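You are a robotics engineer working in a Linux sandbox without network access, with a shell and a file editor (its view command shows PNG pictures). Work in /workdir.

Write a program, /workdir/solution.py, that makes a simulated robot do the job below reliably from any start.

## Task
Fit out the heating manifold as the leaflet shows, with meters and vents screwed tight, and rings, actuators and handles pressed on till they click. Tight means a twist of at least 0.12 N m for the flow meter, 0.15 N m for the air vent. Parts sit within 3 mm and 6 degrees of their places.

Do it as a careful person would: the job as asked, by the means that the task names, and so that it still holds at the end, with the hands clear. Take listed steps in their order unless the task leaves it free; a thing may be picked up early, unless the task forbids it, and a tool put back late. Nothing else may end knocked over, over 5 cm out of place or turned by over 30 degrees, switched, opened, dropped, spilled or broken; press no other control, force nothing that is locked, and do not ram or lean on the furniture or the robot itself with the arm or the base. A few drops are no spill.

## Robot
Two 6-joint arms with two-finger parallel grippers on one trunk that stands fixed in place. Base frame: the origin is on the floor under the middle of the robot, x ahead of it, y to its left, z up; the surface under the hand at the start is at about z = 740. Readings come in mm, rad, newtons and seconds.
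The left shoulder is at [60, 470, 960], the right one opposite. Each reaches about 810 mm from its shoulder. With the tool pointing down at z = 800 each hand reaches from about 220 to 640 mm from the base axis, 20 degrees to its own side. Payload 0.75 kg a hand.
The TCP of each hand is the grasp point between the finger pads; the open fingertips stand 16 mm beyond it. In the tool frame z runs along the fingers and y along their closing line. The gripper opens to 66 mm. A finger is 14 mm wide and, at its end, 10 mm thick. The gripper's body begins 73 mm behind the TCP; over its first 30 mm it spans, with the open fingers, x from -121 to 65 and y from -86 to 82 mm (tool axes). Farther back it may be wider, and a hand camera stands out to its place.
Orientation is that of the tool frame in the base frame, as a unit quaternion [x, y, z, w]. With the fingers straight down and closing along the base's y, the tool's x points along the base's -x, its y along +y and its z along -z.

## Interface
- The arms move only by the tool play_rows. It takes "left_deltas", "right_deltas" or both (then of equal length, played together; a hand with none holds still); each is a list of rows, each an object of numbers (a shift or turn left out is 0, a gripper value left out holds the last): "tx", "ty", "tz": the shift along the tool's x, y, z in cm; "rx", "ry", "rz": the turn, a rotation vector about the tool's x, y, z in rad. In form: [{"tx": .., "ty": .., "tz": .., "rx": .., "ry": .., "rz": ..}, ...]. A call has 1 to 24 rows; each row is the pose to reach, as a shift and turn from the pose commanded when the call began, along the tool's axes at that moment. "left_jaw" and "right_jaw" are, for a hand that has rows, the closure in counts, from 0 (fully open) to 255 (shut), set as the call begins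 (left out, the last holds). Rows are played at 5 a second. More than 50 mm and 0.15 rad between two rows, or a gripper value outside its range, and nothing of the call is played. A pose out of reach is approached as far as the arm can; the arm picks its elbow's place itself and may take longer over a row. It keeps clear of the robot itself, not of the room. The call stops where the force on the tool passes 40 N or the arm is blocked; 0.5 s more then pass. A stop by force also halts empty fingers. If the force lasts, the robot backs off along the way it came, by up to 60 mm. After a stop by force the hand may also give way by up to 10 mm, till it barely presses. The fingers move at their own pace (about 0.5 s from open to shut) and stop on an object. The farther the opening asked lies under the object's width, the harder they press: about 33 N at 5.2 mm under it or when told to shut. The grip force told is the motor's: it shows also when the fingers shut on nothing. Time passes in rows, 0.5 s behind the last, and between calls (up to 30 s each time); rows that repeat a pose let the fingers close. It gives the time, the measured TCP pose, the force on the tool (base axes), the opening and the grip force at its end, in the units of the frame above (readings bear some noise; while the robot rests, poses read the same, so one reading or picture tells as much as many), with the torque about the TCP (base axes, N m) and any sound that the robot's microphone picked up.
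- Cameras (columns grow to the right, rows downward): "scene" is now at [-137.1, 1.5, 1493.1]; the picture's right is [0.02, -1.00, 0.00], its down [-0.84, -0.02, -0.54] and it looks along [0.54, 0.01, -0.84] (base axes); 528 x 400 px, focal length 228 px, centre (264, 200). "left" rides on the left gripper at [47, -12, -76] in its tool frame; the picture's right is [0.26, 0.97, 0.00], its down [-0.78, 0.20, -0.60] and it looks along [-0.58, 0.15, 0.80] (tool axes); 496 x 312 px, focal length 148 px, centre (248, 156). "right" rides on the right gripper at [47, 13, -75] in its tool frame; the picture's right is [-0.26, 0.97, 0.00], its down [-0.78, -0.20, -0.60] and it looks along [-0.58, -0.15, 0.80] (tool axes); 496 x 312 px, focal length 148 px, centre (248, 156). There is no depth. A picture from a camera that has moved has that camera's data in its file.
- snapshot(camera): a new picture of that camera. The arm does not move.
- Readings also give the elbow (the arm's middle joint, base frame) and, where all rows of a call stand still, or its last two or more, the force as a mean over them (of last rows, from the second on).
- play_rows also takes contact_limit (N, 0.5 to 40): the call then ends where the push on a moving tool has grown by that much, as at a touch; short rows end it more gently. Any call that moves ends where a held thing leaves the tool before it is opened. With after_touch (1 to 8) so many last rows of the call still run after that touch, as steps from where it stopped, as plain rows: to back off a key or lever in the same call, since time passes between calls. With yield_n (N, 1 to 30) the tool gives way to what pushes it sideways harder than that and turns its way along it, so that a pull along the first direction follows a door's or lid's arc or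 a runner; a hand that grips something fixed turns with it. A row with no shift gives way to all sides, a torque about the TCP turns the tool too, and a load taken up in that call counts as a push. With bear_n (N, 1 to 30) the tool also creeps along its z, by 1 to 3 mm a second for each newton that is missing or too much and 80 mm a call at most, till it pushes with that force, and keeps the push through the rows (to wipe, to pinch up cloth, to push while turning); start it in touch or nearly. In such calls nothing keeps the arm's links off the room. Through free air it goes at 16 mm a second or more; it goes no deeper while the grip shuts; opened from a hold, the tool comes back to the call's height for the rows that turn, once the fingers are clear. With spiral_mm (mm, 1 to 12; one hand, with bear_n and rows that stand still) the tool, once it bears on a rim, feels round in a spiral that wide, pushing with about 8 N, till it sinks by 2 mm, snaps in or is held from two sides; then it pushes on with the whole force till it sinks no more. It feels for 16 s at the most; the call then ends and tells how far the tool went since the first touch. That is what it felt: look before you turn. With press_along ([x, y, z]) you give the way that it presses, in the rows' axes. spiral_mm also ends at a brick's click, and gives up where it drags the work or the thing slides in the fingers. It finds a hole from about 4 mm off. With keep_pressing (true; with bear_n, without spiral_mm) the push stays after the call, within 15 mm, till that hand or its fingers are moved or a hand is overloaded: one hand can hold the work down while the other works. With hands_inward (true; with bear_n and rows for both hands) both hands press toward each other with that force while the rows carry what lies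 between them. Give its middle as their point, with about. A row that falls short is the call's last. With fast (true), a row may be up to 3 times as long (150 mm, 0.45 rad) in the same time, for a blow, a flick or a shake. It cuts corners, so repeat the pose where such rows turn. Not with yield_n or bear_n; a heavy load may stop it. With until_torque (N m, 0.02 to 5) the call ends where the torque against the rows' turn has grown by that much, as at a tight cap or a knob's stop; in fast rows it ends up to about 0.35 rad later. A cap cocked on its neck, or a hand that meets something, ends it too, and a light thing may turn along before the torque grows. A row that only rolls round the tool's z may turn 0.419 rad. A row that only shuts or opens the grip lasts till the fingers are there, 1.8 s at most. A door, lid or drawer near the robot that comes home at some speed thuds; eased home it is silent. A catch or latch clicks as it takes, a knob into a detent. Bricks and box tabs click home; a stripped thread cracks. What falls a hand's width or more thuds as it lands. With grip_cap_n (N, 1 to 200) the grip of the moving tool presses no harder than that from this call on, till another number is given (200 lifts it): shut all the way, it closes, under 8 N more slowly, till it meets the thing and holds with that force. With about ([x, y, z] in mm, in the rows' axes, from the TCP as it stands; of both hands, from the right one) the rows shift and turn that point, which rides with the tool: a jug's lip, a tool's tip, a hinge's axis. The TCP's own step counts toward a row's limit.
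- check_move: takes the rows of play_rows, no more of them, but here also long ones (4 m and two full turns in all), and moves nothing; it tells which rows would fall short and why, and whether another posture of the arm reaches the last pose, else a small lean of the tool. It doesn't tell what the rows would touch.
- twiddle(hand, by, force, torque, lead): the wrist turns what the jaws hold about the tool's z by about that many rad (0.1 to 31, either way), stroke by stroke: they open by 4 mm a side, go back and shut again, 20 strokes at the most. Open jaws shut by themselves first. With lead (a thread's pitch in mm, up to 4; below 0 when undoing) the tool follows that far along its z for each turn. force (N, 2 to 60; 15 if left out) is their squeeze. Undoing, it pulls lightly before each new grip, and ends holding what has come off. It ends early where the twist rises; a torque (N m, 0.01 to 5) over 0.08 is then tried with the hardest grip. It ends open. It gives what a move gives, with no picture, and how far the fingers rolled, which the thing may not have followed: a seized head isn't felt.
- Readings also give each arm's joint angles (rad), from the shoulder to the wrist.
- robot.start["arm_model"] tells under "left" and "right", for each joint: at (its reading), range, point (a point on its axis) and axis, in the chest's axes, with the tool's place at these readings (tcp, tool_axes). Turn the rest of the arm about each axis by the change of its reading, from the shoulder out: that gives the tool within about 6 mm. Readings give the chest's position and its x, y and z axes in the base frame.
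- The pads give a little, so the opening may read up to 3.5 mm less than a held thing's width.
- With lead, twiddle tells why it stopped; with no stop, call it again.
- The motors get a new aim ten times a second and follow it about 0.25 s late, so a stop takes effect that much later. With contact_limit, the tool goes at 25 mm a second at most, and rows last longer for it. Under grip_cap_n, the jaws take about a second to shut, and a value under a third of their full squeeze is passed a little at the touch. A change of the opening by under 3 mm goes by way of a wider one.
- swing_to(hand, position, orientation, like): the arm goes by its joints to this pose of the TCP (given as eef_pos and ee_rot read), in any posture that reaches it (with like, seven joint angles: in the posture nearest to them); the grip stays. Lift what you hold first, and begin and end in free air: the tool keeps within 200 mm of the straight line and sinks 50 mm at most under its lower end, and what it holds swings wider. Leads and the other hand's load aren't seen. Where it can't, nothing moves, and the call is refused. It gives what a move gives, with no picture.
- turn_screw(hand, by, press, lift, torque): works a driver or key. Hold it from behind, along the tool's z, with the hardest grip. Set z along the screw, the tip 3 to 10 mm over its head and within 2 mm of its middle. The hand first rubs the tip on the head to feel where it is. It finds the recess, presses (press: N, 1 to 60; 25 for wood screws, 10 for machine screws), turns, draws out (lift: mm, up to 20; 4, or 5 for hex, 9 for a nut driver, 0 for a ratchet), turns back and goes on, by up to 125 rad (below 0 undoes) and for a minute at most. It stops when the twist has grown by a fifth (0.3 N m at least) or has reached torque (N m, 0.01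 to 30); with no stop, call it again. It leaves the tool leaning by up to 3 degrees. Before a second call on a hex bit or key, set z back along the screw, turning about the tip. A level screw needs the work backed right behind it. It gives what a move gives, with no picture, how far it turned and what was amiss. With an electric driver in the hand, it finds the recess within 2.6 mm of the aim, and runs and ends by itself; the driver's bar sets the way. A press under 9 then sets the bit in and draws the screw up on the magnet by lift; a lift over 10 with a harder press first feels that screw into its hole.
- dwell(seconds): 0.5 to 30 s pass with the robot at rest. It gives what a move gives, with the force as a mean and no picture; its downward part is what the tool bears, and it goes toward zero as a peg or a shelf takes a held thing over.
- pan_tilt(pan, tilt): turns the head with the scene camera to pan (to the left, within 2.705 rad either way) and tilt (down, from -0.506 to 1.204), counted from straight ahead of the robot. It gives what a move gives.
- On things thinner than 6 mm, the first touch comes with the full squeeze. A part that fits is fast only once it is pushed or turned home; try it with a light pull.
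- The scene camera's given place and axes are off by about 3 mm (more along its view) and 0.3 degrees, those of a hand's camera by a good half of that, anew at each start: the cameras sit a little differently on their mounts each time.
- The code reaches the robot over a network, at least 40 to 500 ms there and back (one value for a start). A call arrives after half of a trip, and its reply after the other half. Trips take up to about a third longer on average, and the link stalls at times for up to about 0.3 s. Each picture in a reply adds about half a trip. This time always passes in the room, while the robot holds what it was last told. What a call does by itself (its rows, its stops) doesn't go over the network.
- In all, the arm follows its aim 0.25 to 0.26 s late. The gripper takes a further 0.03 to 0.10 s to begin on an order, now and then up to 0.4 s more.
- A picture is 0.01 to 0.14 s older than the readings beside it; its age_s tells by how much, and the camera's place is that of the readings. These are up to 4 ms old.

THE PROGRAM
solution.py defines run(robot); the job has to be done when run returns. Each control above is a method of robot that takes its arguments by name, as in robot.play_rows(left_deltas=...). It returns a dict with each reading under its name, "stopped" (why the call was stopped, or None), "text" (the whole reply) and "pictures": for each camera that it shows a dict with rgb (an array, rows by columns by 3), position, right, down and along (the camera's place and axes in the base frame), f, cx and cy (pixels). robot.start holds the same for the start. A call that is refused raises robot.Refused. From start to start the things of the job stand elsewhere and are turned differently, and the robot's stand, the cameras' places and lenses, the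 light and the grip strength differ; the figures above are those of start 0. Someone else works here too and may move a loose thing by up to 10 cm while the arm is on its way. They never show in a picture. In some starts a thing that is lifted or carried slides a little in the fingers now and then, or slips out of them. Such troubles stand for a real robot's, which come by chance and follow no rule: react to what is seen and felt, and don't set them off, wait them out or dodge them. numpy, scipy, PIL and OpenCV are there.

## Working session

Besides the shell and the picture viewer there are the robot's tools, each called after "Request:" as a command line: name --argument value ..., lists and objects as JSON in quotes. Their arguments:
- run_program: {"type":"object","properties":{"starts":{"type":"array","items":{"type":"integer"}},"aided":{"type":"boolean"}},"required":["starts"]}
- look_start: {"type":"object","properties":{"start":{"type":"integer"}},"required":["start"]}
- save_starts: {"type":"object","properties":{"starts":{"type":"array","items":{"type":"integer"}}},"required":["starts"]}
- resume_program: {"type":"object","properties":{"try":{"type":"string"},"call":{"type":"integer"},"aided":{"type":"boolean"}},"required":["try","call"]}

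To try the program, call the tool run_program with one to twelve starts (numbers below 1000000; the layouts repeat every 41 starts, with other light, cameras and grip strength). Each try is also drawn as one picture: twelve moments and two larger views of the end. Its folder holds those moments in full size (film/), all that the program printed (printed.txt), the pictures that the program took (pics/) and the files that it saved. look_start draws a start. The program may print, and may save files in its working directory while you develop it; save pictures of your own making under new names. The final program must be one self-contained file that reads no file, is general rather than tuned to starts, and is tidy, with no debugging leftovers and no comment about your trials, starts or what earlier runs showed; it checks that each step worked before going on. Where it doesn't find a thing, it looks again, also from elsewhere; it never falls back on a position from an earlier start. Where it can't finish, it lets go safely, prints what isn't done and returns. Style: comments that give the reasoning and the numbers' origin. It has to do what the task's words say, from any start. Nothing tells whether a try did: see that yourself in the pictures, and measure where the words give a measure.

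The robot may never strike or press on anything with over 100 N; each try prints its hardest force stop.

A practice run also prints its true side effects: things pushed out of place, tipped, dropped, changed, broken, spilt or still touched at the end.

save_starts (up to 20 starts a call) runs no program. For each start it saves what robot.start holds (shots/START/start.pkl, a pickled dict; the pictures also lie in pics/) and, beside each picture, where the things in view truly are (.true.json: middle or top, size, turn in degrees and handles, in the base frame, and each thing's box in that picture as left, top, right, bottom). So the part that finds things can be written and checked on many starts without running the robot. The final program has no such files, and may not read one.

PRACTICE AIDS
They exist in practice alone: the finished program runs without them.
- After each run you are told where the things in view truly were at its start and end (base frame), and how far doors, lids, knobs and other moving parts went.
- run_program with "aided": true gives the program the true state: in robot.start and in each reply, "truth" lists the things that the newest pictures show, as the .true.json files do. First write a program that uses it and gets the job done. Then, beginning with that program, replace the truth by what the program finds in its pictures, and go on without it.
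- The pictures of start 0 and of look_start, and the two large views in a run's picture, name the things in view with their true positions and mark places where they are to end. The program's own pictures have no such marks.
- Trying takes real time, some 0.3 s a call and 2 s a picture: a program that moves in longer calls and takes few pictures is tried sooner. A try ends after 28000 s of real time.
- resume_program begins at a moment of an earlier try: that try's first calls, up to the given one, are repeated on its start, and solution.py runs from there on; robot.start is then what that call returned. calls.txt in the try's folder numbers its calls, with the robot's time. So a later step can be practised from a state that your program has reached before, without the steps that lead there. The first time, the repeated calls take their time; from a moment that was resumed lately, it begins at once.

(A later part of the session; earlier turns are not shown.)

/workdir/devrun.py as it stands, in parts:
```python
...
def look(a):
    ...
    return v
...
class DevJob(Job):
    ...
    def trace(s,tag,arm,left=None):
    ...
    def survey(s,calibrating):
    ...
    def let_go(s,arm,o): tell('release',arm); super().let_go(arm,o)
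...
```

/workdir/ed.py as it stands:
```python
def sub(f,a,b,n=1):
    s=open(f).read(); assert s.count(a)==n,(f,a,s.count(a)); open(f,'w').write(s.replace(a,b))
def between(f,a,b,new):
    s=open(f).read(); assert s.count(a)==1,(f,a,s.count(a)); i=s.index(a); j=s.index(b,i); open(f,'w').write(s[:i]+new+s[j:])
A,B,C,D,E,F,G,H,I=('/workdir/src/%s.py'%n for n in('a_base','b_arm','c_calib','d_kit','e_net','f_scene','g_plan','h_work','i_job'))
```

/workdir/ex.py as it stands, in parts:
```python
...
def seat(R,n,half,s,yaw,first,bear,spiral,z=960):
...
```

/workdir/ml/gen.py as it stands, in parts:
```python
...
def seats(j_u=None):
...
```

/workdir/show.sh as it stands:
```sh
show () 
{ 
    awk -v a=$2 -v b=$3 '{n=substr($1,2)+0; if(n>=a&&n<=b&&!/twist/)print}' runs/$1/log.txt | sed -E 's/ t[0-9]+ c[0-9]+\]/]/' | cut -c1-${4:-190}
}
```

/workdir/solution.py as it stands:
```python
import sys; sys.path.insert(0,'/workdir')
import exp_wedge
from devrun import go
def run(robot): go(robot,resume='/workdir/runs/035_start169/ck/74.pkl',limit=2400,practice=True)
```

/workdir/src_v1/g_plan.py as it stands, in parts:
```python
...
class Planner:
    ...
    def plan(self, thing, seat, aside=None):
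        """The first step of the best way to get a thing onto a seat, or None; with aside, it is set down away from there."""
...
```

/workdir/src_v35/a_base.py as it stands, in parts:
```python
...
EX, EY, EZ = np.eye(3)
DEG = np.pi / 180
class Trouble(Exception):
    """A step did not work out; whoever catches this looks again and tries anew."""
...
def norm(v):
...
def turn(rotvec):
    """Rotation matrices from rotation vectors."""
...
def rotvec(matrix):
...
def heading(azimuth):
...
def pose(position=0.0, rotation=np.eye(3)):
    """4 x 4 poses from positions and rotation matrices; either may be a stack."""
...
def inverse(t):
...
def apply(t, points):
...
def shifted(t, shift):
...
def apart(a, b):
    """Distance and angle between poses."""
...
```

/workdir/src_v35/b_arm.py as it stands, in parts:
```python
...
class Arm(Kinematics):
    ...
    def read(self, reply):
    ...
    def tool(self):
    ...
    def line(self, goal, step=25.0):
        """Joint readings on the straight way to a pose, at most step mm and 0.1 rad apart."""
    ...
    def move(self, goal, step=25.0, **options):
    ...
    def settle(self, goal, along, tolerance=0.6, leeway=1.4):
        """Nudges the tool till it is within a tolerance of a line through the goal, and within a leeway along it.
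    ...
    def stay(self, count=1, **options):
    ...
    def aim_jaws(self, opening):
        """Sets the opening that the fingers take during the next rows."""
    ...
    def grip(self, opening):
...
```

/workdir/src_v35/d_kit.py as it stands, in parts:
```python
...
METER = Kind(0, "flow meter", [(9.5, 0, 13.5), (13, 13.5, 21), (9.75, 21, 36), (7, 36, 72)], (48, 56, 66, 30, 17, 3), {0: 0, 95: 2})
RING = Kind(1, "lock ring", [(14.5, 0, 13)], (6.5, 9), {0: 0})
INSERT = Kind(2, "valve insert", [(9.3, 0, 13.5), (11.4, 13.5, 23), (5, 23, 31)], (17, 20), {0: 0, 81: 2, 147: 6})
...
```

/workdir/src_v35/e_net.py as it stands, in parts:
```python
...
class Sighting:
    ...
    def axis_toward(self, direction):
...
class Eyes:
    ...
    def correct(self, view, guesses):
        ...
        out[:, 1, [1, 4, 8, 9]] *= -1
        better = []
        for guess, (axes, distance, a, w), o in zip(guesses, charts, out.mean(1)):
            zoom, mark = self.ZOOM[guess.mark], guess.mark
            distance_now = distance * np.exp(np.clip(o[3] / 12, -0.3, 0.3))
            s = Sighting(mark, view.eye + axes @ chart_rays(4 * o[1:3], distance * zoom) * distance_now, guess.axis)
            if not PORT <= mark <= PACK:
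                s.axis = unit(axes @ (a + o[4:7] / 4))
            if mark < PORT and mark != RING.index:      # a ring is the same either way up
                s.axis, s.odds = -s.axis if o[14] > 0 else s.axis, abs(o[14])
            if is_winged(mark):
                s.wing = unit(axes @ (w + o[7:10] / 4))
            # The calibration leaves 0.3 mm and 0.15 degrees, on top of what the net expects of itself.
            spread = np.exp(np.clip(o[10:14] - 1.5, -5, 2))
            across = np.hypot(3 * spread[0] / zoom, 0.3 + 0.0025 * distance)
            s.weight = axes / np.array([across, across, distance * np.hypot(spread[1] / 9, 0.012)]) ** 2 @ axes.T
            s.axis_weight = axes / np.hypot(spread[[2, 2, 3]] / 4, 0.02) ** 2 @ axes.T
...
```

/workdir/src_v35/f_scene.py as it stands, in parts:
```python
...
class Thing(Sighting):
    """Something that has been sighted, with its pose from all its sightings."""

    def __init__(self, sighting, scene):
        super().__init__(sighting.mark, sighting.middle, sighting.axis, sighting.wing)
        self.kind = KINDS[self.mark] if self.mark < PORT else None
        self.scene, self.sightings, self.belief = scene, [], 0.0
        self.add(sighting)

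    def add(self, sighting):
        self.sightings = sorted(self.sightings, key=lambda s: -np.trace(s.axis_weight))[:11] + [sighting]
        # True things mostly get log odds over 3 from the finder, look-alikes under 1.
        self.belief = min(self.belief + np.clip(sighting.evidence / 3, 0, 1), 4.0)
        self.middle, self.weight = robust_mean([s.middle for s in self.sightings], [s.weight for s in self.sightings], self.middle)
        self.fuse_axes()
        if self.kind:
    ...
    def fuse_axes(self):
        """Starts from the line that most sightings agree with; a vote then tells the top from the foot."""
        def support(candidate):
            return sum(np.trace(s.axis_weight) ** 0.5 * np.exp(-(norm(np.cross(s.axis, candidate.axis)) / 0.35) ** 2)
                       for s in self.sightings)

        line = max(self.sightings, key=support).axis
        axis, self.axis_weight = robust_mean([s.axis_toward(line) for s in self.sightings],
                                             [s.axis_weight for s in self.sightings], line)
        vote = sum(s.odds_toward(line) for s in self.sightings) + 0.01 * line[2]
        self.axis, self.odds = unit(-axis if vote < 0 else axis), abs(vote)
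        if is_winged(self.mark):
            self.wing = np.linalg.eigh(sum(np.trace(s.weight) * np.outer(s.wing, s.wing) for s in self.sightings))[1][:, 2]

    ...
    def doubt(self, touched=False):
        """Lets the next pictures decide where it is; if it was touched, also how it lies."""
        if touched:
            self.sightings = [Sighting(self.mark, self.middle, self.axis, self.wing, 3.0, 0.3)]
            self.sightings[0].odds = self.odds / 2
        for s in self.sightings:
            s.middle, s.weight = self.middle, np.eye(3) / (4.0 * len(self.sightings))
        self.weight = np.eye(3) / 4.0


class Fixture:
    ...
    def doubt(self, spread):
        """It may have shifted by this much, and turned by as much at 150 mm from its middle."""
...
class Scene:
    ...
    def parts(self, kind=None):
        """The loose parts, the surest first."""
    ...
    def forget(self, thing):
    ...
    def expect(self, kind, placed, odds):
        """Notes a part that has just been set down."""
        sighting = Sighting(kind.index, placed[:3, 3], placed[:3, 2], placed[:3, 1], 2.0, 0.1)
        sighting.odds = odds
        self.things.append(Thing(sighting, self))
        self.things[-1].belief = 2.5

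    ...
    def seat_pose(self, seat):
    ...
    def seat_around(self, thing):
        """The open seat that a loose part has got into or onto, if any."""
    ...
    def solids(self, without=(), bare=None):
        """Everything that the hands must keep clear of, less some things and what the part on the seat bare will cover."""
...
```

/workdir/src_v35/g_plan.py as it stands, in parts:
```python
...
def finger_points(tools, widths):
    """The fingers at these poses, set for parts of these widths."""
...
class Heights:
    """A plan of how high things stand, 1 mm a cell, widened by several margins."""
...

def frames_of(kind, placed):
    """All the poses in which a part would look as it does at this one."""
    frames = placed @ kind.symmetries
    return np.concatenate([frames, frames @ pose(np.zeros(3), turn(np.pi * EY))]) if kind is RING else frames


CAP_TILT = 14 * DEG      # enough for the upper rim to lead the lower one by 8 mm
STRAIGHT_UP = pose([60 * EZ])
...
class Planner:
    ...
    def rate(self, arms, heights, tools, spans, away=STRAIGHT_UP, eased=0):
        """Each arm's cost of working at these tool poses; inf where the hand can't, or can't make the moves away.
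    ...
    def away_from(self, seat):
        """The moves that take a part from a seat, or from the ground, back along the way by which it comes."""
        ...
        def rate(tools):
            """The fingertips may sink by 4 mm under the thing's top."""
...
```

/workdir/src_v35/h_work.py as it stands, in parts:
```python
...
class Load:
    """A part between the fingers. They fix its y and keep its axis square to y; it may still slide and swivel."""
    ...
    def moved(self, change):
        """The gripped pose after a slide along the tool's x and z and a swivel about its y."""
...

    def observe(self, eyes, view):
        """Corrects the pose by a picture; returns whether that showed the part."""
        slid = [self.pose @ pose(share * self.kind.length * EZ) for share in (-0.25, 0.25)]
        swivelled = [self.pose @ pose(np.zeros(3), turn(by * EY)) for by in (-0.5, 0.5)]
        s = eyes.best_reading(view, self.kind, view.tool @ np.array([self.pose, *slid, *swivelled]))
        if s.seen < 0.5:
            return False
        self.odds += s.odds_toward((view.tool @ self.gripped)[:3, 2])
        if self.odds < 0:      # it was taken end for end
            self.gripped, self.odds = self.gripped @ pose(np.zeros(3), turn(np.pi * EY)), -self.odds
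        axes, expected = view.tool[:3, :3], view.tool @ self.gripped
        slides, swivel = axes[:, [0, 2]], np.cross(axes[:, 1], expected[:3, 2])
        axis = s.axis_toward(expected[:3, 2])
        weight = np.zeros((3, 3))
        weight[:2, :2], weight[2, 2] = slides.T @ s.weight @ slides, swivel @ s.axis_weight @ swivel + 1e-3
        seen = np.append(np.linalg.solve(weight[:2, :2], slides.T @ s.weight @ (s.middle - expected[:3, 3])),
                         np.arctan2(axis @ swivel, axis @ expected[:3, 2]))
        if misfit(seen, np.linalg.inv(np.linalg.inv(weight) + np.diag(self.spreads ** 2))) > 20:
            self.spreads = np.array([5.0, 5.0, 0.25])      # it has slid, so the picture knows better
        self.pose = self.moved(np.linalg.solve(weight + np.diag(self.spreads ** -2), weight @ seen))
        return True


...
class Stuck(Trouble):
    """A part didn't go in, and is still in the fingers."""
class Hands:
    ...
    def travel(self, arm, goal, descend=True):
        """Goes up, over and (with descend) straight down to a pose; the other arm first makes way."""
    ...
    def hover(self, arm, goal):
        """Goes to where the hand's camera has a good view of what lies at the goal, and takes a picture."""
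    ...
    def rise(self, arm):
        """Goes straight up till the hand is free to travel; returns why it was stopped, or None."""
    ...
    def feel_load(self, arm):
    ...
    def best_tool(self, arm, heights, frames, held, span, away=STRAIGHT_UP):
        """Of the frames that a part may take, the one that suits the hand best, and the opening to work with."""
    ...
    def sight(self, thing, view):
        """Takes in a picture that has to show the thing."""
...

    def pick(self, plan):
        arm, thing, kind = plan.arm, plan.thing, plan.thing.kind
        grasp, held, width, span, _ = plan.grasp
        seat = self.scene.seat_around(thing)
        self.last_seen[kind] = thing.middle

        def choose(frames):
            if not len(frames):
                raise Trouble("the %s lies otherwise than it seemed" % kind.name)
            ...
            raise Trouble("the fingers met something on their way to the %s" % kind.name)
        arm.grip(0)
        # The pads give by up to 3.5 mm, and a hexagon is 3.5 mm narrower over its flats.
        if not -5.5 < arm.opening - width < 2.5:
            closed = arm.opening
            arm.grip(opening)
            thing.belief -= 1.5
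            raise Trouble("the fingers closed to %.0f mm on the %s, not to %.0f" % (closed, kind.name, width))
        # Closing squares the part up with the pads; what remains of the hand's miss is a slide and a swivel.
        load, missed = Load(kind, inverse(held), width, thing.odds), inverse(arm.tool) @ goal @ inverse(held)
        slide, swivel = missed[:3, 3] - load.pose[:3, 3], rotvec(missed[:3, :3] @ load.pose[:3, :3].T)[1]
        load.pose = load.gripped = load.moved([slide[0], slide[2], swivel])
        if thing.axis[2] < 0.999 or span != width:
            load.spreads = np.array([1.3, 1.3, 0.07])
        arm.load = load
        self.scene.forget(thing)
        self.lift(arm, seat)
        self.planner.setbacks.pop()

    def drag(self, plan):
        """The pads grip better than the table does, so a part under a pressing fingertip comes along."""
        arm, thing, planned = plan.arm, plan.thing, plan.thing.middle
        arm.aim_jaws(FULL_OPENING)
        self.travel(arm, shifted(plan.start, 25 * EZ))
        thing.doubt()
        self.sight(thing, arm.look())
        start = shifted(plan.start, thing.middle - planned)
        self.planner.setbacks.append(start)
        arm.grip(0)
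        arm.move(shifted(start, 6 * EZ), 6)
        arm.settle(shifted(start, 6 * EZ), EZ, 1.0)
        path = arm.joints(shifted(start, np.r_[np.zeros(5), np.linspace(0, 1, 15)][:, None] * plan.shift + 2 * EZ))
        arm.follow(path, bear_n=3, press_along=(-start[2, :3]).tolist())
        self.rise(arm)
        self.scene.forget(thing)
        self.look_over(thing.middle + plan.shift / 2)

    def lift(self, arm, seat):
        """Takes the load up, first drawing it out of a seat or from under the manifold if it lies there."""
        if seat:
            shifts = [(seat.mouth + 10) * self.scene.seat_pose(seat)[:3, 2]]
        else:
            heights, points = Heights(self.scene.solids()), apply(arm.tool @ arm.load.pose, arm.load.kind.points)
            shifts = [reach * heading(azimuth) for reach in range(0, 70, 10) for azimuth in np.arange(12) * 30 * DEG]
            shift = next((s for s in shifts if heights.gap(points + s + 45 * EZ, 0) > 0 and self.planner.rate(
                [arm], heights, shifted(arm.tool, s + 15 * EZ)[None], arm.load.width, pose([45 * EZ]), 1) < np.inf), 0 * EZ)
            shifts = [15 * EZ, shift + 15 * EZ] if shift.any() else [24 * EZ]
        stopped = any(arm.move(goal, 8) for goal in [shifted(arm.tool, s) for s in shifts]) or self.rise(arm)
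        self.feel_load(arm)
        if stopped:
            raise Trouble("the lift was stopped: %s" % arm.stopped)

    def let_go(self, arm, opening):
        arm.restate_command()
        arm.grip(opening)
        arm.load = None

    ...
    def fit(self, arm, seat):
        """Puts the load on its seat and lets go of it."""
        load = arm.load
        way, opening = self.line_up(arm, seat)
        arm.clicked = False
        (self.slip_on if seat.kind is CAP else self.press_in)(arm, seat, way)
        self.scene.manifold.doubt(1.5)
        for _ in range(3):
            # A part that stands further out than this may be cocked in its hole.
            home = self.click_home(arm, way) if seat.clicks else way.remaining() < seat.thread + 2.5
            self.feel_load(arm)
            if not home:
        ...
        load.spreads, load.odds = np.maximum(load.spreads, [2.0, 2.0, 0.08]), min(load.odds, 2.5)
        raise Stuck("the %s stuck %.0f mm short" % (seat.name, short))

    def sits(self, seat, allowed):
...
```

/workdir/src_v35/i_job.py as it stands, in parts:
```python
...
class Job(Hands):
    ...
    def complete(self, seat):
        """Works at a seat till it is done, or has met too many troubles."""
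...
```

```bash
cd /workdir; python - <<'E'
from ed import *
sub(D,'(6.5, 9), {0: 0})','(6.5, 9), {0: 0, 90: 2, 180: 4})')
between(G,'def frames_of(kind, placed):','CAP_TILT =','''def frames_of(kind, placed):
    """All the poses in which a part would be just as it is at this one."""
    return placed @ kind.symmetries


''')
sub(F,'''    """Something that has been sighted, with its pose from all its sightings."""

    def __init__(self, sighting, scene):
''','''    """Something that has been sighted, with its pose from all its sightings.

    prior: points to where its top is thought to be apart from the pictures, as long as the log odds for that.
    """

    def __init__(self, sighting, scene, prior=None):
''')
sub(F,'''        self.scene, self.sightings, self.belief = scene, [], 0.0
''','''        self.scene, self.sightings, self.belief = scene, [], 0.0
        self.prior = 0.1 * sighting.axis_toward(EZ) if prior is None else prior
''')
sub(F,'for s in self.sightings) + 0.01 * line[2]','for s in self.sightings) + self.prior @ line')
sub(F,'''            self.sightings[0].odds = self.odds / 2
''','''            self.prior = self.odds / 2 * self.axis
''')
between(F,'''        sighting.odds = odds
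        self.things.append''','        self.things[-1].belief = 2.5','''        self.things.append(Thing(sighting, self, np.clip(odds, 0.1, 5) * sighting.axis))
''')
sub(E,'# a ring is the same either way up','# a ring looks the same either way up')
sub(H,'''    def observe(self, eyes, view):
        """Corrects the pose by a picture; returns''','''    def reverse(self, odds):
        """Notes that it has been taken end for end."""
        flip = pose(np.zeros(3), turn(np.pi * EY))
        self.pose, self.gripped, self.odds = self.pose @ flip, self.gripped @ flip, odds

    def observe(self, eyes, view):
        """Corrects the pose by a picture; returns''')
between(H,'        if self.odds < 0:      # it was taken','        axes, expected =','''        if self.odds < 0:
            self.reverse(-self.odds)
''')
sub(H,'''        raise Stuck("the %s stuck %.0f mm short" % (seat.name, short))
''','''        if seat.kind is RING and short < 0.5:
            # A ring looks the same either way up, but upside down it goes home without a click.
            load.reverse(5.0)
            raise Trouble("the %s is upside down" % seat.name)
        raise Stuck("the %s stuck %.0f mm short" % (seat.name, short))
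''')
between(H,'    def lift(self, arm, seat):','    def let_go(self','''    def tug(self, arm):
        """Raises the load by 24 mm; returns why that was stopped, or None.

        A part that is wedged against a sleeve takes the board up with it. Short tugs inch it out, by
        some 0.4 mm each; the fingers slide on it meanwhile, so they take it anew each time.
        """
        load, start = arm.load, arm.tool
        for tugs in range(70):
            # Each tug goes toward the same point, so that the board doesn't wander.
            stopped = arm.move(shifted(start, 24 * EZ), 8) or tugs and arm.stay(4)
            self.feel_load(arm)
            # With a free part the reading is the joints' friction, up to 4 N; the board adds 7 N or so.
            if stopped or (arm.force[2] > -5.5 and arm.tool[2, 3] > start[2, 3] + 15):
                return stopped
            arm.move(shifted(arm.tool, -6 * EZ), 8)
            load.spreads = np.array([4.0, 4.0, 0.15])
            load.observe(self.scene.eyes, arm.look())
            placed, aside = arm.tool @ load.pose, (load.pose - load.gripped)[0, 3] * arm.tool[:3, 0]
            self.trace("tug %d" % tugs, arm, 0)  # DEV
            arm.grip(load.width + 14)
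            goal = shifted(start, (arm.tool[:3, 3] + aside - start[:3, 3]) * [1, 1, 0])
            arm.move(goal, 8)
            arm.settle(goal, EZ, 1.0)
            arm.grip(0)
            load.pose = load.gripped = load.squared(inverse(arm.tool) @ placed)
            self.scene.board.doubt(3.0)
        self.let_go(arm, load.width + 14)
        raise Trouble("the %s is stuck fast" % load.kind.name)

    def lift(self, arm, seat):
        """Takes the load up, first drawing it out of a seat or from under the manifold if it lies there."""
        if seat:
            shifts = [(seat.mouth + 10) * self.scene.seat_pose(seat)[:3, 2]]
        else:
            heights, points = Heights(self.scene.solids()), apply(arm.tool @ arm.load.pose, arm.load.kind.points)
            shifts = [reach * heading(azimuth) for reach in range(0, 70, 10) for azimuth in np.arange(12) * 30 * DEG]
            shift = next((s for s in shifts if heights.gap(points + s + 45 * EZ, 0) > 0 and self.planner.rate(
                [arm], heights, shifted(arm.tool, s + 15 * EZ)[None], arm.load.width, pose([45 * EZ]), 1) < np.inf), 0 * EZ)
            shifts = [15 * EZ, shift + 15 * EZ] if shift.any() else []
        goals = [shifted(arm.tool, shift) for shift in shifts]
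        stopped = (any(arm.move(goal, 8) for goal in goals) if goals else self.tug(arm)) or self.rise(arm)
        self.feel_load(arm)
        if stopped:
            raise Trouble("the lift was stopped: %s" % arm.stopped)

''')
sub(H,'''    def reverse(self, odds):''','''    def squared(self, loose):
        """The pose that it takes from a loose one as the pads shut: what remains of a miss is a slide and a swivel."""
        slide = loose[:3, 3] - self.gripped[:3, 3]
        return self.moved([slide[0], slide[2], rotvec(loose[:3, :3] @ self.gripped[:3, :3].T)[1]])

    def reverse(self, odds):''')
between(H,'        # Closing squares the part up with the pads;','        if thing.axis[2] < 0.999','''        load = Load(kind, inverse(held), width, thing.odds)
        load.pose = load.gripped = load.squared(inverse(arm.tool) @ goal @ inverse(held))
''')
E
cat > exp_wedge.py <<'E'
import devrun
from devrun import *
class Wedge(DevJob):
    def work(s):
        s.survey(True); sc=s.scene
        th=min(sc.parts(CAP),key=lambda t:min(norm(apply(inverse(sc.board.pose),[t.middle])[0][:2]-[x,y]) for x,y,_,_ in SLEEVES))
        for t in sc.things:
            if not hasattr(t,'prior'): t.prior=.1*t.axis
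        other=[t for t in sc.parts(CAP) if t is not th][0]; sc.forget(other); s.sought[CAP]=1
        s.ATTEMPTS=8; s.complete(sc.seats[-1])
devrun.Practice=Wedge
E
sed -i 's/035_start169/035_start118/' solution.py; ls runs/035_start118/ck; sed -n 73,74p runs/035_start118/calls.txt
```

```text
74.pkl
73 130.3 s play_rows
74 130.4 s snapshot
```

Request:
resume_program --try "035_start118" --call 73 --aided true

```text
start 118: the program ran to its end; ended at 357 s after 150 calls; force stops 1, the hardest at 40 N; side effects: none; picture: runs/040_start118/film.png
truly, at the start (base frame, mm): valve insert middle [464.0, 13.0, 769.0], turned 76.0 degrees; valve insert middle [371.0, 211.0, 769.0], turned 175.0 degrees; valve insert middle [306.0, 243.0, 755.0], turned -1.0 degrees; dial thermometer middle [396.0, 132.0, 771.0], turned -157.0 degrees; inlet cap middle [382.0, 22.0, 764.0], turned 136.0 degrees; dial thermometer middle [486.0, 173.0, 771.0], turned -178.0 degrees; inlet cap middle [467.0, 232.0, 765.0], turned -4.0 degrees; flow meter middle [305.0, 306.0, 776.0], turned 26.0 degrees; lock ring middle [466.0, 94.0, 760.0], turned -106.0 degrees; valve actuator middle [568.0, 219.0, 780.0], turned -78.0 degrees; flow meter middle [611.0, 267.0, 776.0], turned 177.0 degrees; lock ring middle [527.0, 281.0, 746.0], turned 135.0 degrees; valve actuator middle [648.0, 157.0, 766.0], turned 76.0 degrees; flow meter middle [561.0, -7.0, 790.0], turned -99.0 degrees; lock ring middle [357.0, -70.0, 760.0], turned 64.0 degrees; valve actuator middle [457.0, -61.0, 780.0], turned 96.0 degrees
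truly, at the end (base frame, mm): valve insert middle [467.0, 19.0, 769.0], turned 75.0 degrees; valve insert middle [369.0, 224.0, 769.0], turned -179.0 degrees; valve insert middle [300.0, 243.0, 755.0], turned 2.0 degrees; dial thermometer middle [407.0, 133.0, 767.0], turned 163.0 degrees; inlet cap middle [404.0, -155.0, 799.0], turned -180.0 degrees; dial thermometer middle [482.0, 150.0, 777.0], turned -173.0 degrees; inlet cap middle [482.0, 236.0, 767.0], turned -10.0 degrees; flow meter middle [305.0, 306.0, 776.0], turned 26.0 degrees; lock ring middle [468.0, 95.0, 760.0], turned -105.0 degrees; valve actuator middle [579.0, 226.0, 780.0], turned -77.0 degrees; flow meter middle [611.0, 267.0, 776.0], turned 177.0 degrees; lock ring middle [526.0, 288.0, 746.0], turned 132.0 degrees; valve actuator middle [648.0, 157.0, 766.0], turned 76.0 degrees; flow meter middle [564.0, -7.0, 790.0], turned -101.0 degrees; lock ring middle [358.0, -59.0, 760.0], turned 62.0 degrees; valve actuator middle [458.0, -50.0, 780.0], turned 92.0 degrees
```

```bash
cd /workdir; . ./show.sh; show 040_start118 0 900 150 | tail -70
```

```text
[0 p0] inlet cap on the blue bar at -187: the left arm goes for the inlet cap at [470. 228. 764.]
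[16 p3]    tug 0 left 0.0 F [ 2. -0. -4.] w 37.7 slid [4.  1.6] 2.7 true-est [-3.7  3.3 -1.6] tilt 2 2
[24 p4]    tug 1 left 0.0 F [ 2. -1. -3.] w 37.9 slid [-1.5  4.2] 5.4 true-est [-4.8  3.2 -2. ] tilt 2 6
[31 p5]    tug 2 left 0.0 F [ 1.  0. -3.] w 37.4 slid [-0.6  4.3] 14.9 true-est [-6.3  3.5 -4.3] tilt 2 19
[38 p6]    tug 3 left 0.0 F [ 1.  2. -5.] w 37.8 slid [-1.5  2.4] 2.3 true-est [-6.4  3.  -3. ] tilt 2 19
[51 p7]    tug 4 left 0.0 F [ 2.  0. -5.] w 37.5 slid [-0.1  1.8] 3.7 true-est [-5.9  3.2 -2.9] tilt 2 21
[58 p8]    tug 5 left 0.0 F [ 2.  0. -5.] w 37.2 slid [-0.9  3.1] 3.7 true-est [-6.2  3.1 -3.7] tilt 2 23
[68 p9]    tug 6 left 0.0 F [ 2.  0. -4.] w 37.2 slid [-1.3  1.6] 0.3 true-est [-5.8  3.  -3.7] tilt 2 22
[75 p10]    tug 7 left 0.0 F [ 2. -1. -5.] w 36.4 slid [-1.1  2.7] 3.5 true-est [-6.9  2.8 -3. ] tilt 2 24
[83 p11]    tug 8 left 0.0 F [ 1. -2. -5.] w 35.9 slid [-1.2  2.9] 3.1 true-est [-6.6  3.  -2.4] tilt 2 25
[96 p12]    tug 9 left 0.0 F [ 1. -1. -5.] w 35.7 slid [-2.7  4.5] 2.3 true-est [-6.9  3.8 -3. ] tilt 2 26
[101 p12] the inlet cap slipped out
[106 p13] looking for a inlet cap
[109 p14] inlet cap on the blue bar at -187: the left arm goes for the inlet cap at [389.  22. 764.]
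[130 p17]    aim  marks 2 [ 454.41 -345.54  269.95] w 37.5 slid [0.5 0.2] 0.3 true-est [-3.   3.9 -0.1] tilt 90 90
[132 p18]    aim  marks 1 [ 454.15 -345.53  270.  ] w 37.5 slid [0.6 0.2] 0.0 true-est [-2.7  4.   0. ] tilt 90 90
[140 p18]    over, lean 44 left left 24.9 F [ 1. -1. -2.] w 37.5 slid [0.6 0.2] 0.0 true-est [-2.4  4.1  0.9] tilt 76 76
[141 p18]    slide (6.5, -3.5, 0.24434609527920614) left 14.5 F [-4.  5.  2.] w 37.5 slid [0.6 0.2] 0.0 true-est [-2.6  3.6  0.6] tilt 76 76
[142 p18]    slide (10, -3, 0) left 5.6 F [1. 0. 1.] w 37.5 slid [0.6 0.2] 0.0 true-est [-2.7  3.4  0.8] tilt 90 90
[143 p18]    slide [20.  0.  0.] left -0.7 F [-7. 15.  4.] w 37.5 slid [0.6 0.2] 0.0 true-est [-2.5  3.8  0.1] tilt 90 89
[143 p18]    release w 37.5 slid [0.6 0.2] 0.0 true-est [-2.5  3.8  0.1] tilt 90 89
[149 p19]    inspect seen 1.00 out -0.8 sd 0.9 off 0.0 tilt 1 [-2.3  2.2 -1. ] 90
[149 p19] DONE inlet cap on the blue bar at -187 [-2.3  2.2 -1. ] 90
[150 p19] END real 348 s; not done: ['flow meter on the red bar at 50', 'flow meter on the red bar at 0']
```

```bash
cd /workdir; sed -n 9,26p runs/040_start118/calls.log | cut -c1-125; grep -n -B3 -A2 "stopped" runs/040_start118/calls.log | cut -c1-260
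```

```text
9 152.6 play_rows {'left_deltas': 5, 'left_jaw': 66} 49.0 66.0 [461.7, 225.6, 780.5] [327.2, -492.7, 1059.6] [-1.3, 0.4, 0.7]
10 153.8 play_rows {'left_deltas': 3, 'left_jaw': 66} 49.0 66.0 [460.5, 227.7, 779.6] [327.1, -492.8, 1059.6] [-0.7, -0.2, 0.
11 155.1 play_rows {'left_deltas': 3, 'left_jaw': 66} 49.0 66.0 [462.3, 227.0, 779.7] [327.1, -492.8, 1059.6] [-1.4, 1.0, 1.4
12 156.0 play_rows {'left_deltas': 1, 'left_jaw': 255} 38.4 66.0 [460.4, 227.3, 776.7] [327.1, -492.8, 1059.6] [0.1, -10.7, -
13 156.9 swing_to {'hand': 'left'} 38.3 66.0 [460.8, 229.1, 778.1] [327.2, -492.7, 1059.6] [-1.7, 2.3, -0.9] [1.1, -0.7, -0.7
14 158.5 play_rows {'left_deltas': 5, 'left_jaw': 255} 37.8 66.0 [456.8, 229.2, 791.7] [327.1, -492.8, 1059.6] [0.3, -2.6, -1
15 159.9 play_rows {'left_deltas': 3, 'left_jaw': 255} 37.7 66.0 [455.9, 230.2, 783.2] [327.1, -492.8, 1059.6] [2.0, -0.1, -4
16 None snapshot {'camera': 'left'}
17 161.1 play_rows {'left_deltas': 1, 'left_jaw': 54} 51.5 66.0 [456.0, 230.2, 783.2] [327.1, -492.8, 1059.6] [0.0, -0.1, 0.0
18 162.3 play_rows {'left_deltas': 3, 'left_jaw': 54} 51.5 66.0 [457.7, 230.4, 777.1] [327.0, -492.8, 1059.6] [0.5, -0.6, 0.2
19 163.5 play_rows {'left_deltas': 3, 'left_jaw': 54} 51.5 66.0 [459.2, 229.9, 776.2] [327.0, -492.8, 1059.6] [-1.7, -0.3, -0
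20 165.0 play_rows {'left_deltas': 1, 'left_jaw': 255} 37.6 66.0 [459.4, 230.1, 776.2] [327.0, -492.8, 1059.6] [-1.4, 1.3, 1.
21 166.8 play_rows {'left_deltas': 6, 'left_jaw': 255} 37.9 66.0 [454.8, 230.6, 790.2] [327.0, -492.8, 1059.6] [-1.1, -0.7, -
22 168.2 play_rows {'left_deltas': 4, 'left_jaw': 255} 37.9 66.0 [454.9, 230.5, 790.6] [326.9, -492.9, 1059.6] [0.0, 1.5, -9.
23 169.5 play_rows {'left_deltas': 3, 'left_jaw': 255} 37.9 66.0 [454.8, 231.3, 782.2] [326.9, -492.9, 1059.6] [1.5, -0.7, -3
24 None snapshot {'camera': 'left'}
25 170.7 play_rows {'left_deltas': 1, 'left_jaw': 54} 51.7 66.0 [454.8, 232.5, 781.9] [326.9, -492.9, 1059.6] [-0.5, 0.7, 0.4
26 171.9 play_rows {'left_deltas': 3, 'left_jaw': 54} 51.7 66.0 [453.5, 232.6, 776.2] [326.9, -492.9, 1059.6] [0.8, 0.3, 0.5]
9-9 152.6 play_rows {'left_deltas': 5, 'left_jaw': 66} 49.0 66.0 [461.7, 225.6, 780.5] [327.2, -492.7, 1059.6] [-1.3, 0.4, 0.7] [0.8, 0.0, 1.2] 
10-10 153.8 play_rows {'left_deltas': 3, 'left_jaw': 66} 49.0 66.0 [460.5, 227.7, 779.6] [327.1, -492.8, 1059.6] [-0.7, -0.2, 0.3] [1.3, -0.7, -0.6] 
11-11 155.1 play_rows {'left_deltas': 3, 'left_jaw': 66} 49.0 66.0 [462.3, 227.0, 779.7] [327.1, -492.8, 1059.6] [-1.4, 1.0, 1.4] [2.0, 0.2, 0.2] 
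12:12 156.0 play_rows {'left_deltas': 1, 'left_jaw': 255} 38.4 66.0 [460.4, 227.3, 776.7] [327.1, -492.8, 1059.6] [0.1, -10.7, -10.7] [1.7, 0.3, -0.2] stops so far: 1, the hardest at 40 N stopped in row 1 (left hand): the force on the tool passed its limit at 
13-13 156.9 swing_to {'hand': 'left'} 38.3 66.0 [460.8, 229.1, 778.1] [327.2, -492.7, 1059.6] [-1.7, 2.3, -0.9] [1.1, -0.7, -0.7] stops so far: 1, the hardest at 40 N
14-14 158.5 play_rows {'left_deltas': 5, 'left_jaw': 255} 37.8 66.0 [456.8, 229.2, 791.7] [327.1, -492.8, 1059.6] [0.3, -2.6, -10.4] [0.7, 0.5, -0.2] stops so far: 1, the hardest at 40 N
--
98-98 256.5 play_rows {'left_deltas': 3, 'left_jaw': 54} 52.7 66.0 [449.5, 234.4, 777.5] [326.6, -493.4, 1059.8] [0.1, -0.4, 0.5] [-0.8, 0.2, 0.2] stops so far: 1, the hardest at 40 N
99-99 257.7 play_rows {'left_deltas': 3, 'left_jaw': 54} 52.7 66.0 [449.8, 232.6, 776.7] [326.6, -493.4, 1059.8] [-1.0, 1.3, 0.9] [0.1, 0.5, 0.7] stops so far: 1, the hardest at 40 N
100-100 259.2 play_rows {'left_deltas': 1, 'left_jaw': 255} 33.4 66.0 [449.5, 232.8, 776.5] [326.6, -493.4, 1059.8] [-1.4, 2.6, 1.7] [0.6, 0.6, -0.4] stops so far: 1, the hardest at 40 N
101:101 260.9 play_rows {'left_deltas': 6, 'left_jaw': 255} 0.1 66.0 [459.1, 226.9, 800.7] [326.6, -493.4, 1059.8] [1.2, -0.4, 0.5] [-1.4, 0.3, -0.1] stops so far: 1, the hardest at 40 N stopped in row 6 (left hand): the held thing left the tool; the commanded
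102-102 261.9 play_rows {'left_deltas': 1, 'left_jaw': 224} 7.9 66.0 [459.1, 227.7, 799.5] [326.6, -493.4, 1059.8] [-0.4, 0.7, 1.2] [0.0, 0.3, 0.0] stops so far: 1, the hardest at 40 N
103-103 262.8 swing_to {'hand': 'left'} 7.9 66.0 [458.8, 227.8, 799.3] [326.6, -493.4, 1059.8] [1.1, -0.5, 0.0] [-0.2, 0.1, -0.4] stops so far: 1, the hardest at 40 N
```

```bash
cd /workdir; python - <<'E'
from ed import *
between(H,'    def pick(self, plan):','    def drag(self, plan):','''    def choose_frame(self, plan, frames):
        """Of the frames in which the planned thing may be seen, the best for the planned grasp, and the opening for that."""
        if not len(frames):
            raise Trouble("the %s lies otherwise than it seemed" % plan.thing.kind.name)
        seat = self.scene.seat_around(plan.thing)
        return self.best_tool(plan.arm, Heights(self.scene.solids([plan.thing], seat)), frames, inverse(plan.grasp["tool"]),
                              plan.grasp["span"], self.planner.away_from(seat))

    def close_on(self, plan):
        """Takes a look from just over the part, which is sharper, and someone may have moved it meanwhile; then grips it."""
        arm, thing, kind = plan.arm, plan.thing, plan.thing.kind
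        grasp, held, width, span, _ = plan.grasp
        tips = finger_points(plan.frame @ grasp, width)[:, 2].min()
        self.travel(arm, shifted(plan.frame @ grasp, max(apply(plan.frame, kind.points)[:, 2].max() + 8 - tips, 22) * EZ))
        self.sight(thing, arm.look())
        frames = frames_of(kind, thing.pose)
        plan.frame, opening = self.choose_frame(plan, frames[apart(frames, plan.frame)[1] < 0.45])
        goal = self.planner.setbacks[-1] = plan.frame @ grasp
        arm.aim_jaws(opening)
        arm.settle(shifted(goal, (arm.tool[2, 3] - goal[2, 3]) * EZ), EZ, 1.0)
        if arm.opening > opening + 2:
            arm.stay()
        stopped = arm.move(goal, 8)
        if not stopped:
            arm.settle(goal, EZ, 1.0)
        thing.doubt(touched=True)
        if stopped or arm.tool[2, 3] - goal[2, 3] > 3.5:
            raise Trouble("the fingers met something on their way to the %s" % kind.name)
        arm.grip(0)
        # The pads give by up to 3.5 mm, and a hexagon is 3.5 mm narrower over its flats.
        if not -5.5 < arm.opening - width < 2.5:
            closed = arm.opening
            arm.grip(opening)
            thing.belief -= 1.5
            raise Trouble("the fingers closed to %.0f mm on the %s, not to %.0f" % (closed, kind.name, width))
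        arm.load = load = Load(kind, inverse(held), width, thing.odds)
        load.pose = load.gripped = load.squared(inverse(arm.tool) @ goal @ inverse(held))
        if thing.axis[2] < 0.999 or span != width:
            load.spreads = np.array([1.3, 1.3, 0.07])
        self.scene.forget(thing)

    def pick(self, plan):
        arm, thing, kind = plan.arm, plan.thing, plan.thing.kind
        self.last_seen[kind] = thing.middle
        # Should this fail, the next plan will rather try another way.
        self.planner.setbacks.append(plan.frame @ plan.grasp["tool"])
        arm.aim_jaws(FULL_OPENING)
        view = self.hover(arm, self.planner.setbacks[-1])
        thing.doubt()
        self.sight(thing, view)
        plan.frame, _ = self.choose_frame(plan, frames_of(kind, thing.pose))
        self.close_on(plan)
        shifts = self.way_out(arm, self.scene.seat_around(thing))
        if shifts:
            stopped = any(arm.move(goal, 8) for goal in [shifted(arm.tool, shift) for shift in shifts])
        else:
            stopped = self.tug(plan)
        stopped = stopped or self.rise(arm)
        self.feel_load(arm)
        if stopped:
            raise Trouble("the lift was stopped: %s" % arm.stopped)
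        self.planner.setbacks.pop()

    def way_out(self, arm, seat):
        """The shifts that draw the load out of a seat or from under the manifold; none if it is free to go up."""
        if seat:
            return [(seat.mouth + 10) * self.scene.seat_pose(seat)[:3, 2]]
        heights, points = Heights(self.scene.solids()), apply(arm.tool @ arm.load.pose, arm.load.kind.points)
        shifts = [reach * heading(azimuth) for reach in range(0, 70, 10) for azimuth in np.arange(12) * 30 * DEG]
        shift = next((s for s in shifts if heights.gap(points + s + 45 * EZ, 0) > 0 and self.planner.rate(
            [arm], heights, shifted(arm.tool, s + 15 * EZ)[None], arm.load.width, pose([45 * EZ]), 1) < np.inf), 0 * EZ)
        return [15 * EZ, shift + 15 * EZ] if shift.any() else []

    def tug(self, plan):
        """Raises the part just gripped by 24 mm; returns why that was stopped, or None.

        A part that is wedged against a sleeve takes the board up with it. Short tugs inch it out, by
        some 0.3 mm each; the fingers slide on it meanwhile, so they take it anew each time.
        """
        arm, thing, home = plan.arm, plan.thing, plan.arm.tool[:3, 3]
        for tugs in range(90):
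            # Each tug goes toward the same point, so that the board doesn't wander.
            start = arm.tool
            stopped = arm.move(shifted(start, (home - start[:3, 3]) * [1, 1, 0] + 24 * EZ), 8) or tugs and arm.stay(6)
            # With a free part the reading is the joints' friction, up to 4 N; the board adds some 7 N.
            if stopped or arm.opening < 3 or (arm.force[2] > -5.5 and arm.tool[2, 3] > start[2, 3] + 15):
                if tugs:
                    arm.load.spreads = np.array([4.0, 4.0, 0.2])
                return stopped
            arm.move(shifted(arm.tool, -8 * EZ), 8)
            self.trace("tug %d" % tugs, arm, 0)  # DEV
            self.let_go(arm, min(arm.load.width + 16, FULL_OPENING))
            # The part and the board have come along with the fingers.
            shift = (arm.tool - start)[:3, 3] * [1, 1, 0]
            thing.middle, plan.frame = thing.middle + shift, shifted(plan.frame, shift)
            thing.doubt(touched=True)
            self.scene.things.append(thing)
            self.scene.board.state = self.scene.board.state + shift
            self.scene.board.doubt(3.0)
            self.close_on(plan)
        self.let_go(arm, min(arm.load.width + 16, FULL_OPENING))
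        raise Trouble("the %s is stuck fast" % thing.kind.name)

''')
s=open(H).read(); i=s.index('    def tug(self, arm):'); j=s.index('    def let_go(self'); open(H,'w').write(s[:i]+s[j:])
sub('exp_wedge.py','sc.forget(other); s.sought[CAP]=1','sc.forget(other); s.sought[CAP]=1; pl=sc.plausible; sc.plausible=lambda x:pl(x) and not(x.mark==8 and norm(x.middle-other.middle)<30)')
E
grep -n "lift" src/*.py devrun.py | cut -c1-120
```

```text
src/h_work.py:123:        # Where the arm is too short to go on straight up, the shoulder lifts it as a whole.
src/h_work.py:281:            raise Trouble("the lift was stopped: %s" % arm.stopped)
```

Request:
resume_program --try "035_start118" --call 73 --aided true

```text
start 118: the program ran to its end; ended at 2187 s after 1267 calls; force stops 3, the hardest at 40 N; side effects: none; picture: runs/041_start118/film.png
truly, at the start (base frame, mm): valve insert middle [464.0, 13.0, 769.0], turned 76.0 degrees; valve insert middle [371.0, 211.0, 769.0], turned 175.0 degrees; valve insert middle [306.0, 243.0, 755.0], turned -1.0 degrees; dial thermometer middle [396.0, 132.0, 771.0], turned -157.0 degrees; inlet cap middle [382.0, 22.0, 764.0], turned 136.0 degrees; dial thermometer middle [486.0, 173.0, 771.0], turned -178.0 degrees; inlet cap middle [467.0, 232.0, 765.0], turned -4.0 degrees; flow meter middle [305.0, 306.0, 776.0], turned 26.0 degrees; lock ring middle [466.0, 94.0, 760.0], turned -106.0 degrees; valve actuator middle [568.0, 219.0, 780.0], turned -78.0 degrees; flow meter middle [611.0, 267.0, 776.0], turned 177.0 degrees; lock ring middle [527.0, 281.0, 746.0], turned 135.0 degrees; valve actuator middle [648.0, 157.0, 766.0], turned 76.0 degrees; flow meter middle [561.0, -7.0, 790.0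], turned -99.0 degrees; lock ring middle [357.0, -70.0, 760.0], turned 64.0 degrees; valve actuator middle [457.0, -61.0, 780.0], turned 96.0 degrees
truly, at the end (base frame, mm): valve insert middle [460.0, 48.0, 774.0], turned 78.0 degrees; valve insert middle [366.0, 239.0, 785.0], turned 170.0 degrees; valve insert middle [297.0, 242.0, 755.0], turned 0.0 degrees; dial thermometer middle [403.0, 125.0, 776.0], turned 110.0 degrees; inlet cap middle [404.0, -153.0, 800.0], turned 177.0 degrees; dial thermometer middle [456.0, 175.0, 783.0], turned 174.0 degrees; inlet cap middle [457.0, 271.0, 796.0], turned -6.0 degrees; flow meter middle [302.0, 311.0, 776.0], turned 26.0 degrees; lock ring middle [454.0, 133.0, 770.0], turned -111.0 degrees; valve actuator middle [537.0, 239.0, 796.0], turned -73.0 degrees; flow meter middle [611.0, 266.0, 776.0], turned 178.0 degrees; valve actuator middle [648.0, 157.0, 766.0], turned 76.0 degrees; flow meter middle [552.0, 29.0, 793.0], turned -104.0 degrees; lock ring middle [366.0, -32.0, 761.0], turned 58.0 degrees; valve actuator middle [462.0, -15.0, 781.0], turned 90.0 degrees; air vent middle [293.0, 53.0, 773.0], turned -1.0 degrees
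```

```bash
cd /workdir; . ./show.sh; show 041_start118 0 1900 130 | tail -80
```

```text
[666 p83]    release w 37.8 slid [0. 0.] 0.0 true-est [-3.2  3.7 -0.9] tilt 6 9
[677 p84]    tug 54 left 0.0 F [ 1.  0. -4.] w 37.9 slid [0. 0.] 0.0 true-est [-2.6  3.3 -0.8] tilt 6 9
[677 p84]    release w 37.9 slid [0. 0.] 0.0 true-est [-2.6  3.3 -0.8] tilt 6 9
[690 p85]    tug 55 left 0.0 F [ 1. -1. -6.] w 37.7 slid [0. 0.] 0.0 true-est [-2.8  3.2 -0.8] tilt 7 9
[690 p85]    release w 37.7 slid [0. 0.] 0.0 true-est [-2.8  3.2 -0.8] tilt 7 9
[700 p86]    tug 56 left 0.0 F [ 1.  0. -3.] w 38.1 slid [0. 0.] 0.0 true-est [-2.4  3.  -0.5] tilt 7 10
[700 p86]    release w 38.1 slid [0. 0.] 0.0 true-est [-2.4  3.  -0.5] tilt 7 10
[711 p87]    tug 57 left 0.0 F [ 2.  0. -5.] w 37.9 slid [0. 0.] 0.0 true-est [-2.4  3.5 -1.7] tilt 7 10
[711 p87]    release w 37.9 slid [0. 0.] 0.0 true-est [-2.4  3.5 -1.7] tilt 7 10
[721 p88]    tug 58 left 0.0 F [ 0. -2. -2.] w 37.5 slid [0. 0.] 0.0 true-est [-2.3  3.7 -0.9] tilt 7 10
[721 p88]    release w 37.5 slid [0. 0.] 0.0 true-est [-2.3  3.7 -0.9] tilt 7 10
[731 p89]    tug 59 left 0.0 F [ 0. -0. -3.] w 38.1 slid [0. 0.] 0.0 true-est [-1.8  3.7 -1.4] tilt 8 9
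[731 p89]    release w 38.1 slid [0. 0.] 0.0 true-est [-1.8  3.7 -1.4] tilt 8 9
[741 p90]    tug 60 left 0.0 F [ 2. -1. -4.] w 37.6 slid [0. 0.] 0.0 true-est [-3.   2.9 -0. ] tilt 9 12
[741 p90]    release w 37.6 slid [0. 0.] 0.0 true-est [-3.   2.9 -0. ] tilt 9 12
[752 p91]    tug 61 left 0.0 F [ 1. -1. -4.] w 38.1 slid [0. 0.] 0.0 true-est [-2.9  3.4 -1. ] tilt 9 11
[752 p91]    release w 38.1 slid [0. 0.] 0.0 true-est [-2.9  3.4 -1. ] tilt 9 11
[763 p92]    tug 62 left 0.0 F [ 0. -2. -2.] w 38.0 slid [0. 0.] 0.0 true-est [-1.7  3.1 -1.6] tilt 9 12
[763 p92]    release w 38.0 slid [0. 0.] 0.0 true-est [-1.7  3.1 -1.6] tilt 9 12
[777 p93]    tug 63 left 0.0 F [ 2. -2. -5.] w 38.0 slid [0. 0.] 0.0 true-est [-2.9  3.4 -1.1] tilt 10 11
[777 p93]    release w 38.0 slid [0. 0.] 0.0 true-est [-2.9  3.4 -1.1] tilt 10 11
[790 p94]    tug 64 left 0.0 F [ 1. -2. -2.] w 37.5 slid [0. 0.] 0.0 true-est [-2.3  3.1 -0.9] tilt 10 13
[790 p94]    release w 37.5 slid [0. 0.] 0.0 true-est [-2.3  3.1 -0.9] tilt 10 13
[800 p95]    tug 65 left 0.0 F [-1.  0. -3.] w 38.0 slid [0. 0.] 0.0 true-est [-2.4  4.  -1.5] tilt 10 13
[800 p95]    release w 38.0 slid [0. 0.] 0.0 true-est [-2.4  4.  -1.5] tilt 10 13
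[811 p96]    tug 66 left 0.0 F [ 1. -1. -1.] w 37.7 slid [0. 0.] 0.0 true-est [-2.4  3.6 -0.4] tilt 10 14
[811 p96]    release w 37.7 slid [0. 0.] 0.0 true-est [-2.4  3.6 -0.4] tilt 10 14
[821 p97]    tug 67 left 0.0 F [0. 2. 0.] w 37.7 slid [0. 0.] 0.0 true-est [-2.1  4.3 -2.7] tilt 10 14
[821 p97]    release w 37.7 slid [0. 0.] 0.0 true-est [-2.1  4.3 -2.7] tilt 10 14
[832 p98]    tug 68 left 0.0 F [0. 1. 4.] w 37.9 slid [0. 0.] 0.0 true-est [-2.6  3.9 -6.3] tilt 9 14
[832 p98]    release w 37.9 slid [0. 0.] 0.0 true-est [-2.6  3.9 -6.3] tilt 9 14
[842 p99]    tug 69 left 0.0 F [ 1. -1.  1.] w 0.0 slid [0. 0.] 0.0 true-est [ -4.9  14.4 -13.4] tilt 7 10
[842 p99]    release w 0.0 slid [0. 0.] 0.0 true-est [ -4.9  14.4 -13.4] tilt 7 10
[851 p100] the inlet cap slipped out
[856 p101] looking for a inlet cap
[908 p126] inlet cap on the blue bar at -187: the left arm goes for the inlet cap at [484. 242. 777.]
[921 p128]    tug 0 left 0.0 F [-3. -1.  5.] w 37.4 slid [0. 0.] 0.0 true-est [-3.3  3.6 -0.2] tilt 6 6
[921 p128]    release w 37.4 slid [0. 0.] 0.0 true-est [-3.3  3.6 -0.2] tilt 6 6
[938 p129]    tug 1 left 0.0 F [ 2.  1. -2.] w 37.3 slid [0. 0.] 0.0 true-est [-3.7  4.9 -8.3] tilt 4 7
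[938 p129]    release w 37.3 slid [0. 0.] 0.0 true-est [-3.7  4.9 -8.3] tilt 4 7
[954 p130] the inlet cap slipped out
[959 p131] looking for a actuator
[964 p133] inlet cap on the blue bar at -187: the left arm goes for the inlet cap at [472. 250. 777.]
[980 p135]    tug 0 left 0.0 F [ 1. -2.  9.] w 38.0 slid [0. 0.] 0.0 true-est [-3.   3.9 -2.5] tilt 5 6
[980 p135]    release w 38.0 slid [0. 0.] 0.0 true-est [-3.   3.9 -2.5] tilt 5 6
[993 p136]    tug 1 left 0.0 F [ 2.  0. -1.] w 39.9 slid [0. 0.] 0.0 true-est [-3.4  3.4  4.4] tilt 4 9
[993 p136]    release w 39.9 slid [0. 0.] 0.0 true-est [-3.4  3.4  4.4] tilt 4 9
[1004 p137]    tug 2 left 0.0 F [ 0.  1. -5.] w 37.6 slid [0. 0.] 0.0 true-est [-3.1  3.2  0.7] tilt 5 1
[1004 p137]    release w 37.6 slid [0. 0.] 0.0 true-est [-3.1  3.2  0.7] tilt 5 1
[1017 p138]    tug 3 left 0.0 F [-0.  2. -4.] w 37.8 slid [0. 0.] 0.0 true-est [-3.4  4.8 -3. ] tilt 5 1
[1017 p138]    release w 37.8 slid [0. 0.] 0.0 true-est [-3.4  4.8 -3. ] tilt 5 1
[1028 p139]    tug 4 left 0.0 F [-1.  1. -6.] w 37.9 slid [0. 0.] 0.0 true-est [-3.7  4.  -2.8] tilt 7 2
[1028 p139]    release w 37.9 slid [0. 0.] 0.0 true-est [-3.7  4.  -2.8] tilt 7 2
[1040 p140] the inlet cap slipped out
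[1045 p141] looking for a lock ring
[1055 p144] looking for a valve insert
[1059 p146] inlet cap on the blue bar at -187: the left arm goes for the inlet cap at [471. 254. 789.]
[1071 p148]    tug 0 left 0.0 F [2. 1. 3.] w 38.0 slid [0. 0.] 0.0 true-est [-3.8  3.1 -2.1] tilt 6 6
[1071 p148]    release w 38.0 slid [0. 0.] 0.0 true-est [-3.8  3.1 -2.1] tilt 6 6
[1082 p149]    tug 1 left 0.0 F [-2. -1. -4.] w 38.1 slid [0. 0.] 0.0 true-est [-2.9  2.9 -2.5] tilt 7 9
[1082 p149]    release w 38.1 slid [0. 0.] 0.0 true-est [-2.9  2.9 -2.5] tilt 7 9
[1092 p150] the inlet cap slipped out
[1097 p151] looking for a red handle
[1126 p163] inlet cap on the blue bar at -187: the left arm goes for the inlet cap at [463. 261. 795.]
[1140 p165]    tug 0 left 0.0 F [2. 1. 0.] w 37.9 slid [0. 0.] 0.0 true-est [-4.8  2.7 -4.7] tilt 7 7
[1140 p165]    release w 37.9 slid [0. 0.] 0.0 true-est [-4.8  2.7 -4.7] tilt 7 7
[1153 p166] the inlet cap slipped out
[1158 p167] looking for a valve insert
[1163 p169] looking for a red handle
[1235 p195] inlet cap on the blue bar at -187: the left arm goes for the inlet cap at [394.  48. 768.]
[1253 p198]    aim  marks 2 [ 454.16 -345.21  269.98] w 38.2 slid [ 4.8 -3.1] 6.2 true-est [-2.8  4.7  0.8] tilt 90 84
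[1255 p199]    aim  marks 0 [ 454.16 -345.21  269.98] w 38.2 slid [ 4.5 -2.5] 4.1 true-est [-3.5  4.4  1. ] tilt 96 92
[1257 p199]    over, lean 48 left left 24.5 F [-3.  3.  0.] w 38.2 slid [ 4.5 -2.5] 4.1 true-est [-2.7  4.1  1.1] tilt 80 76
[1258 p199]    slide (6.5, -3.5, 0.24434609527920614) left 13.9 F [-3.  4.  1.] w 38.2 slid [ 4.5 -2.5] 4.1 true-est [-3.2  4.7  1
[1259 p199]    slide (10, -3, 0) left 7.5 F [-0.  1.  2.] w 38.2 slid [ 4.5 -2.5] 4.1 true-est [-2.9  5.2  0.6] tilt 94 90
[1260 p199]    slide [20.  0.  0.] left -1.1 F [-4.  8.  3.] w 38.0 slid [ 4.5 -2.5] 4.1 true-est [-3.2  4.8  0.9] tilt 92 90
[1260 p199]    release w 38.0 slid [ 4.5 -2.5] 4.1 true-est [-3.2  4.8  0.9] tilt 92 90
[1266 p200]    inspect seen 1.00 out 0.5 sd 0.9 off 0.2 tilt 1 [-2.3  4.   0. ] 91
[1266 p200] DONE inlet cap on the blue bar at -187 [-2.3  4.   0. ] 91
[1267 p200] END real 1873 s; not done: ['flow meter on the red bar at 50', 'flow meter on the red bar at 0']
```

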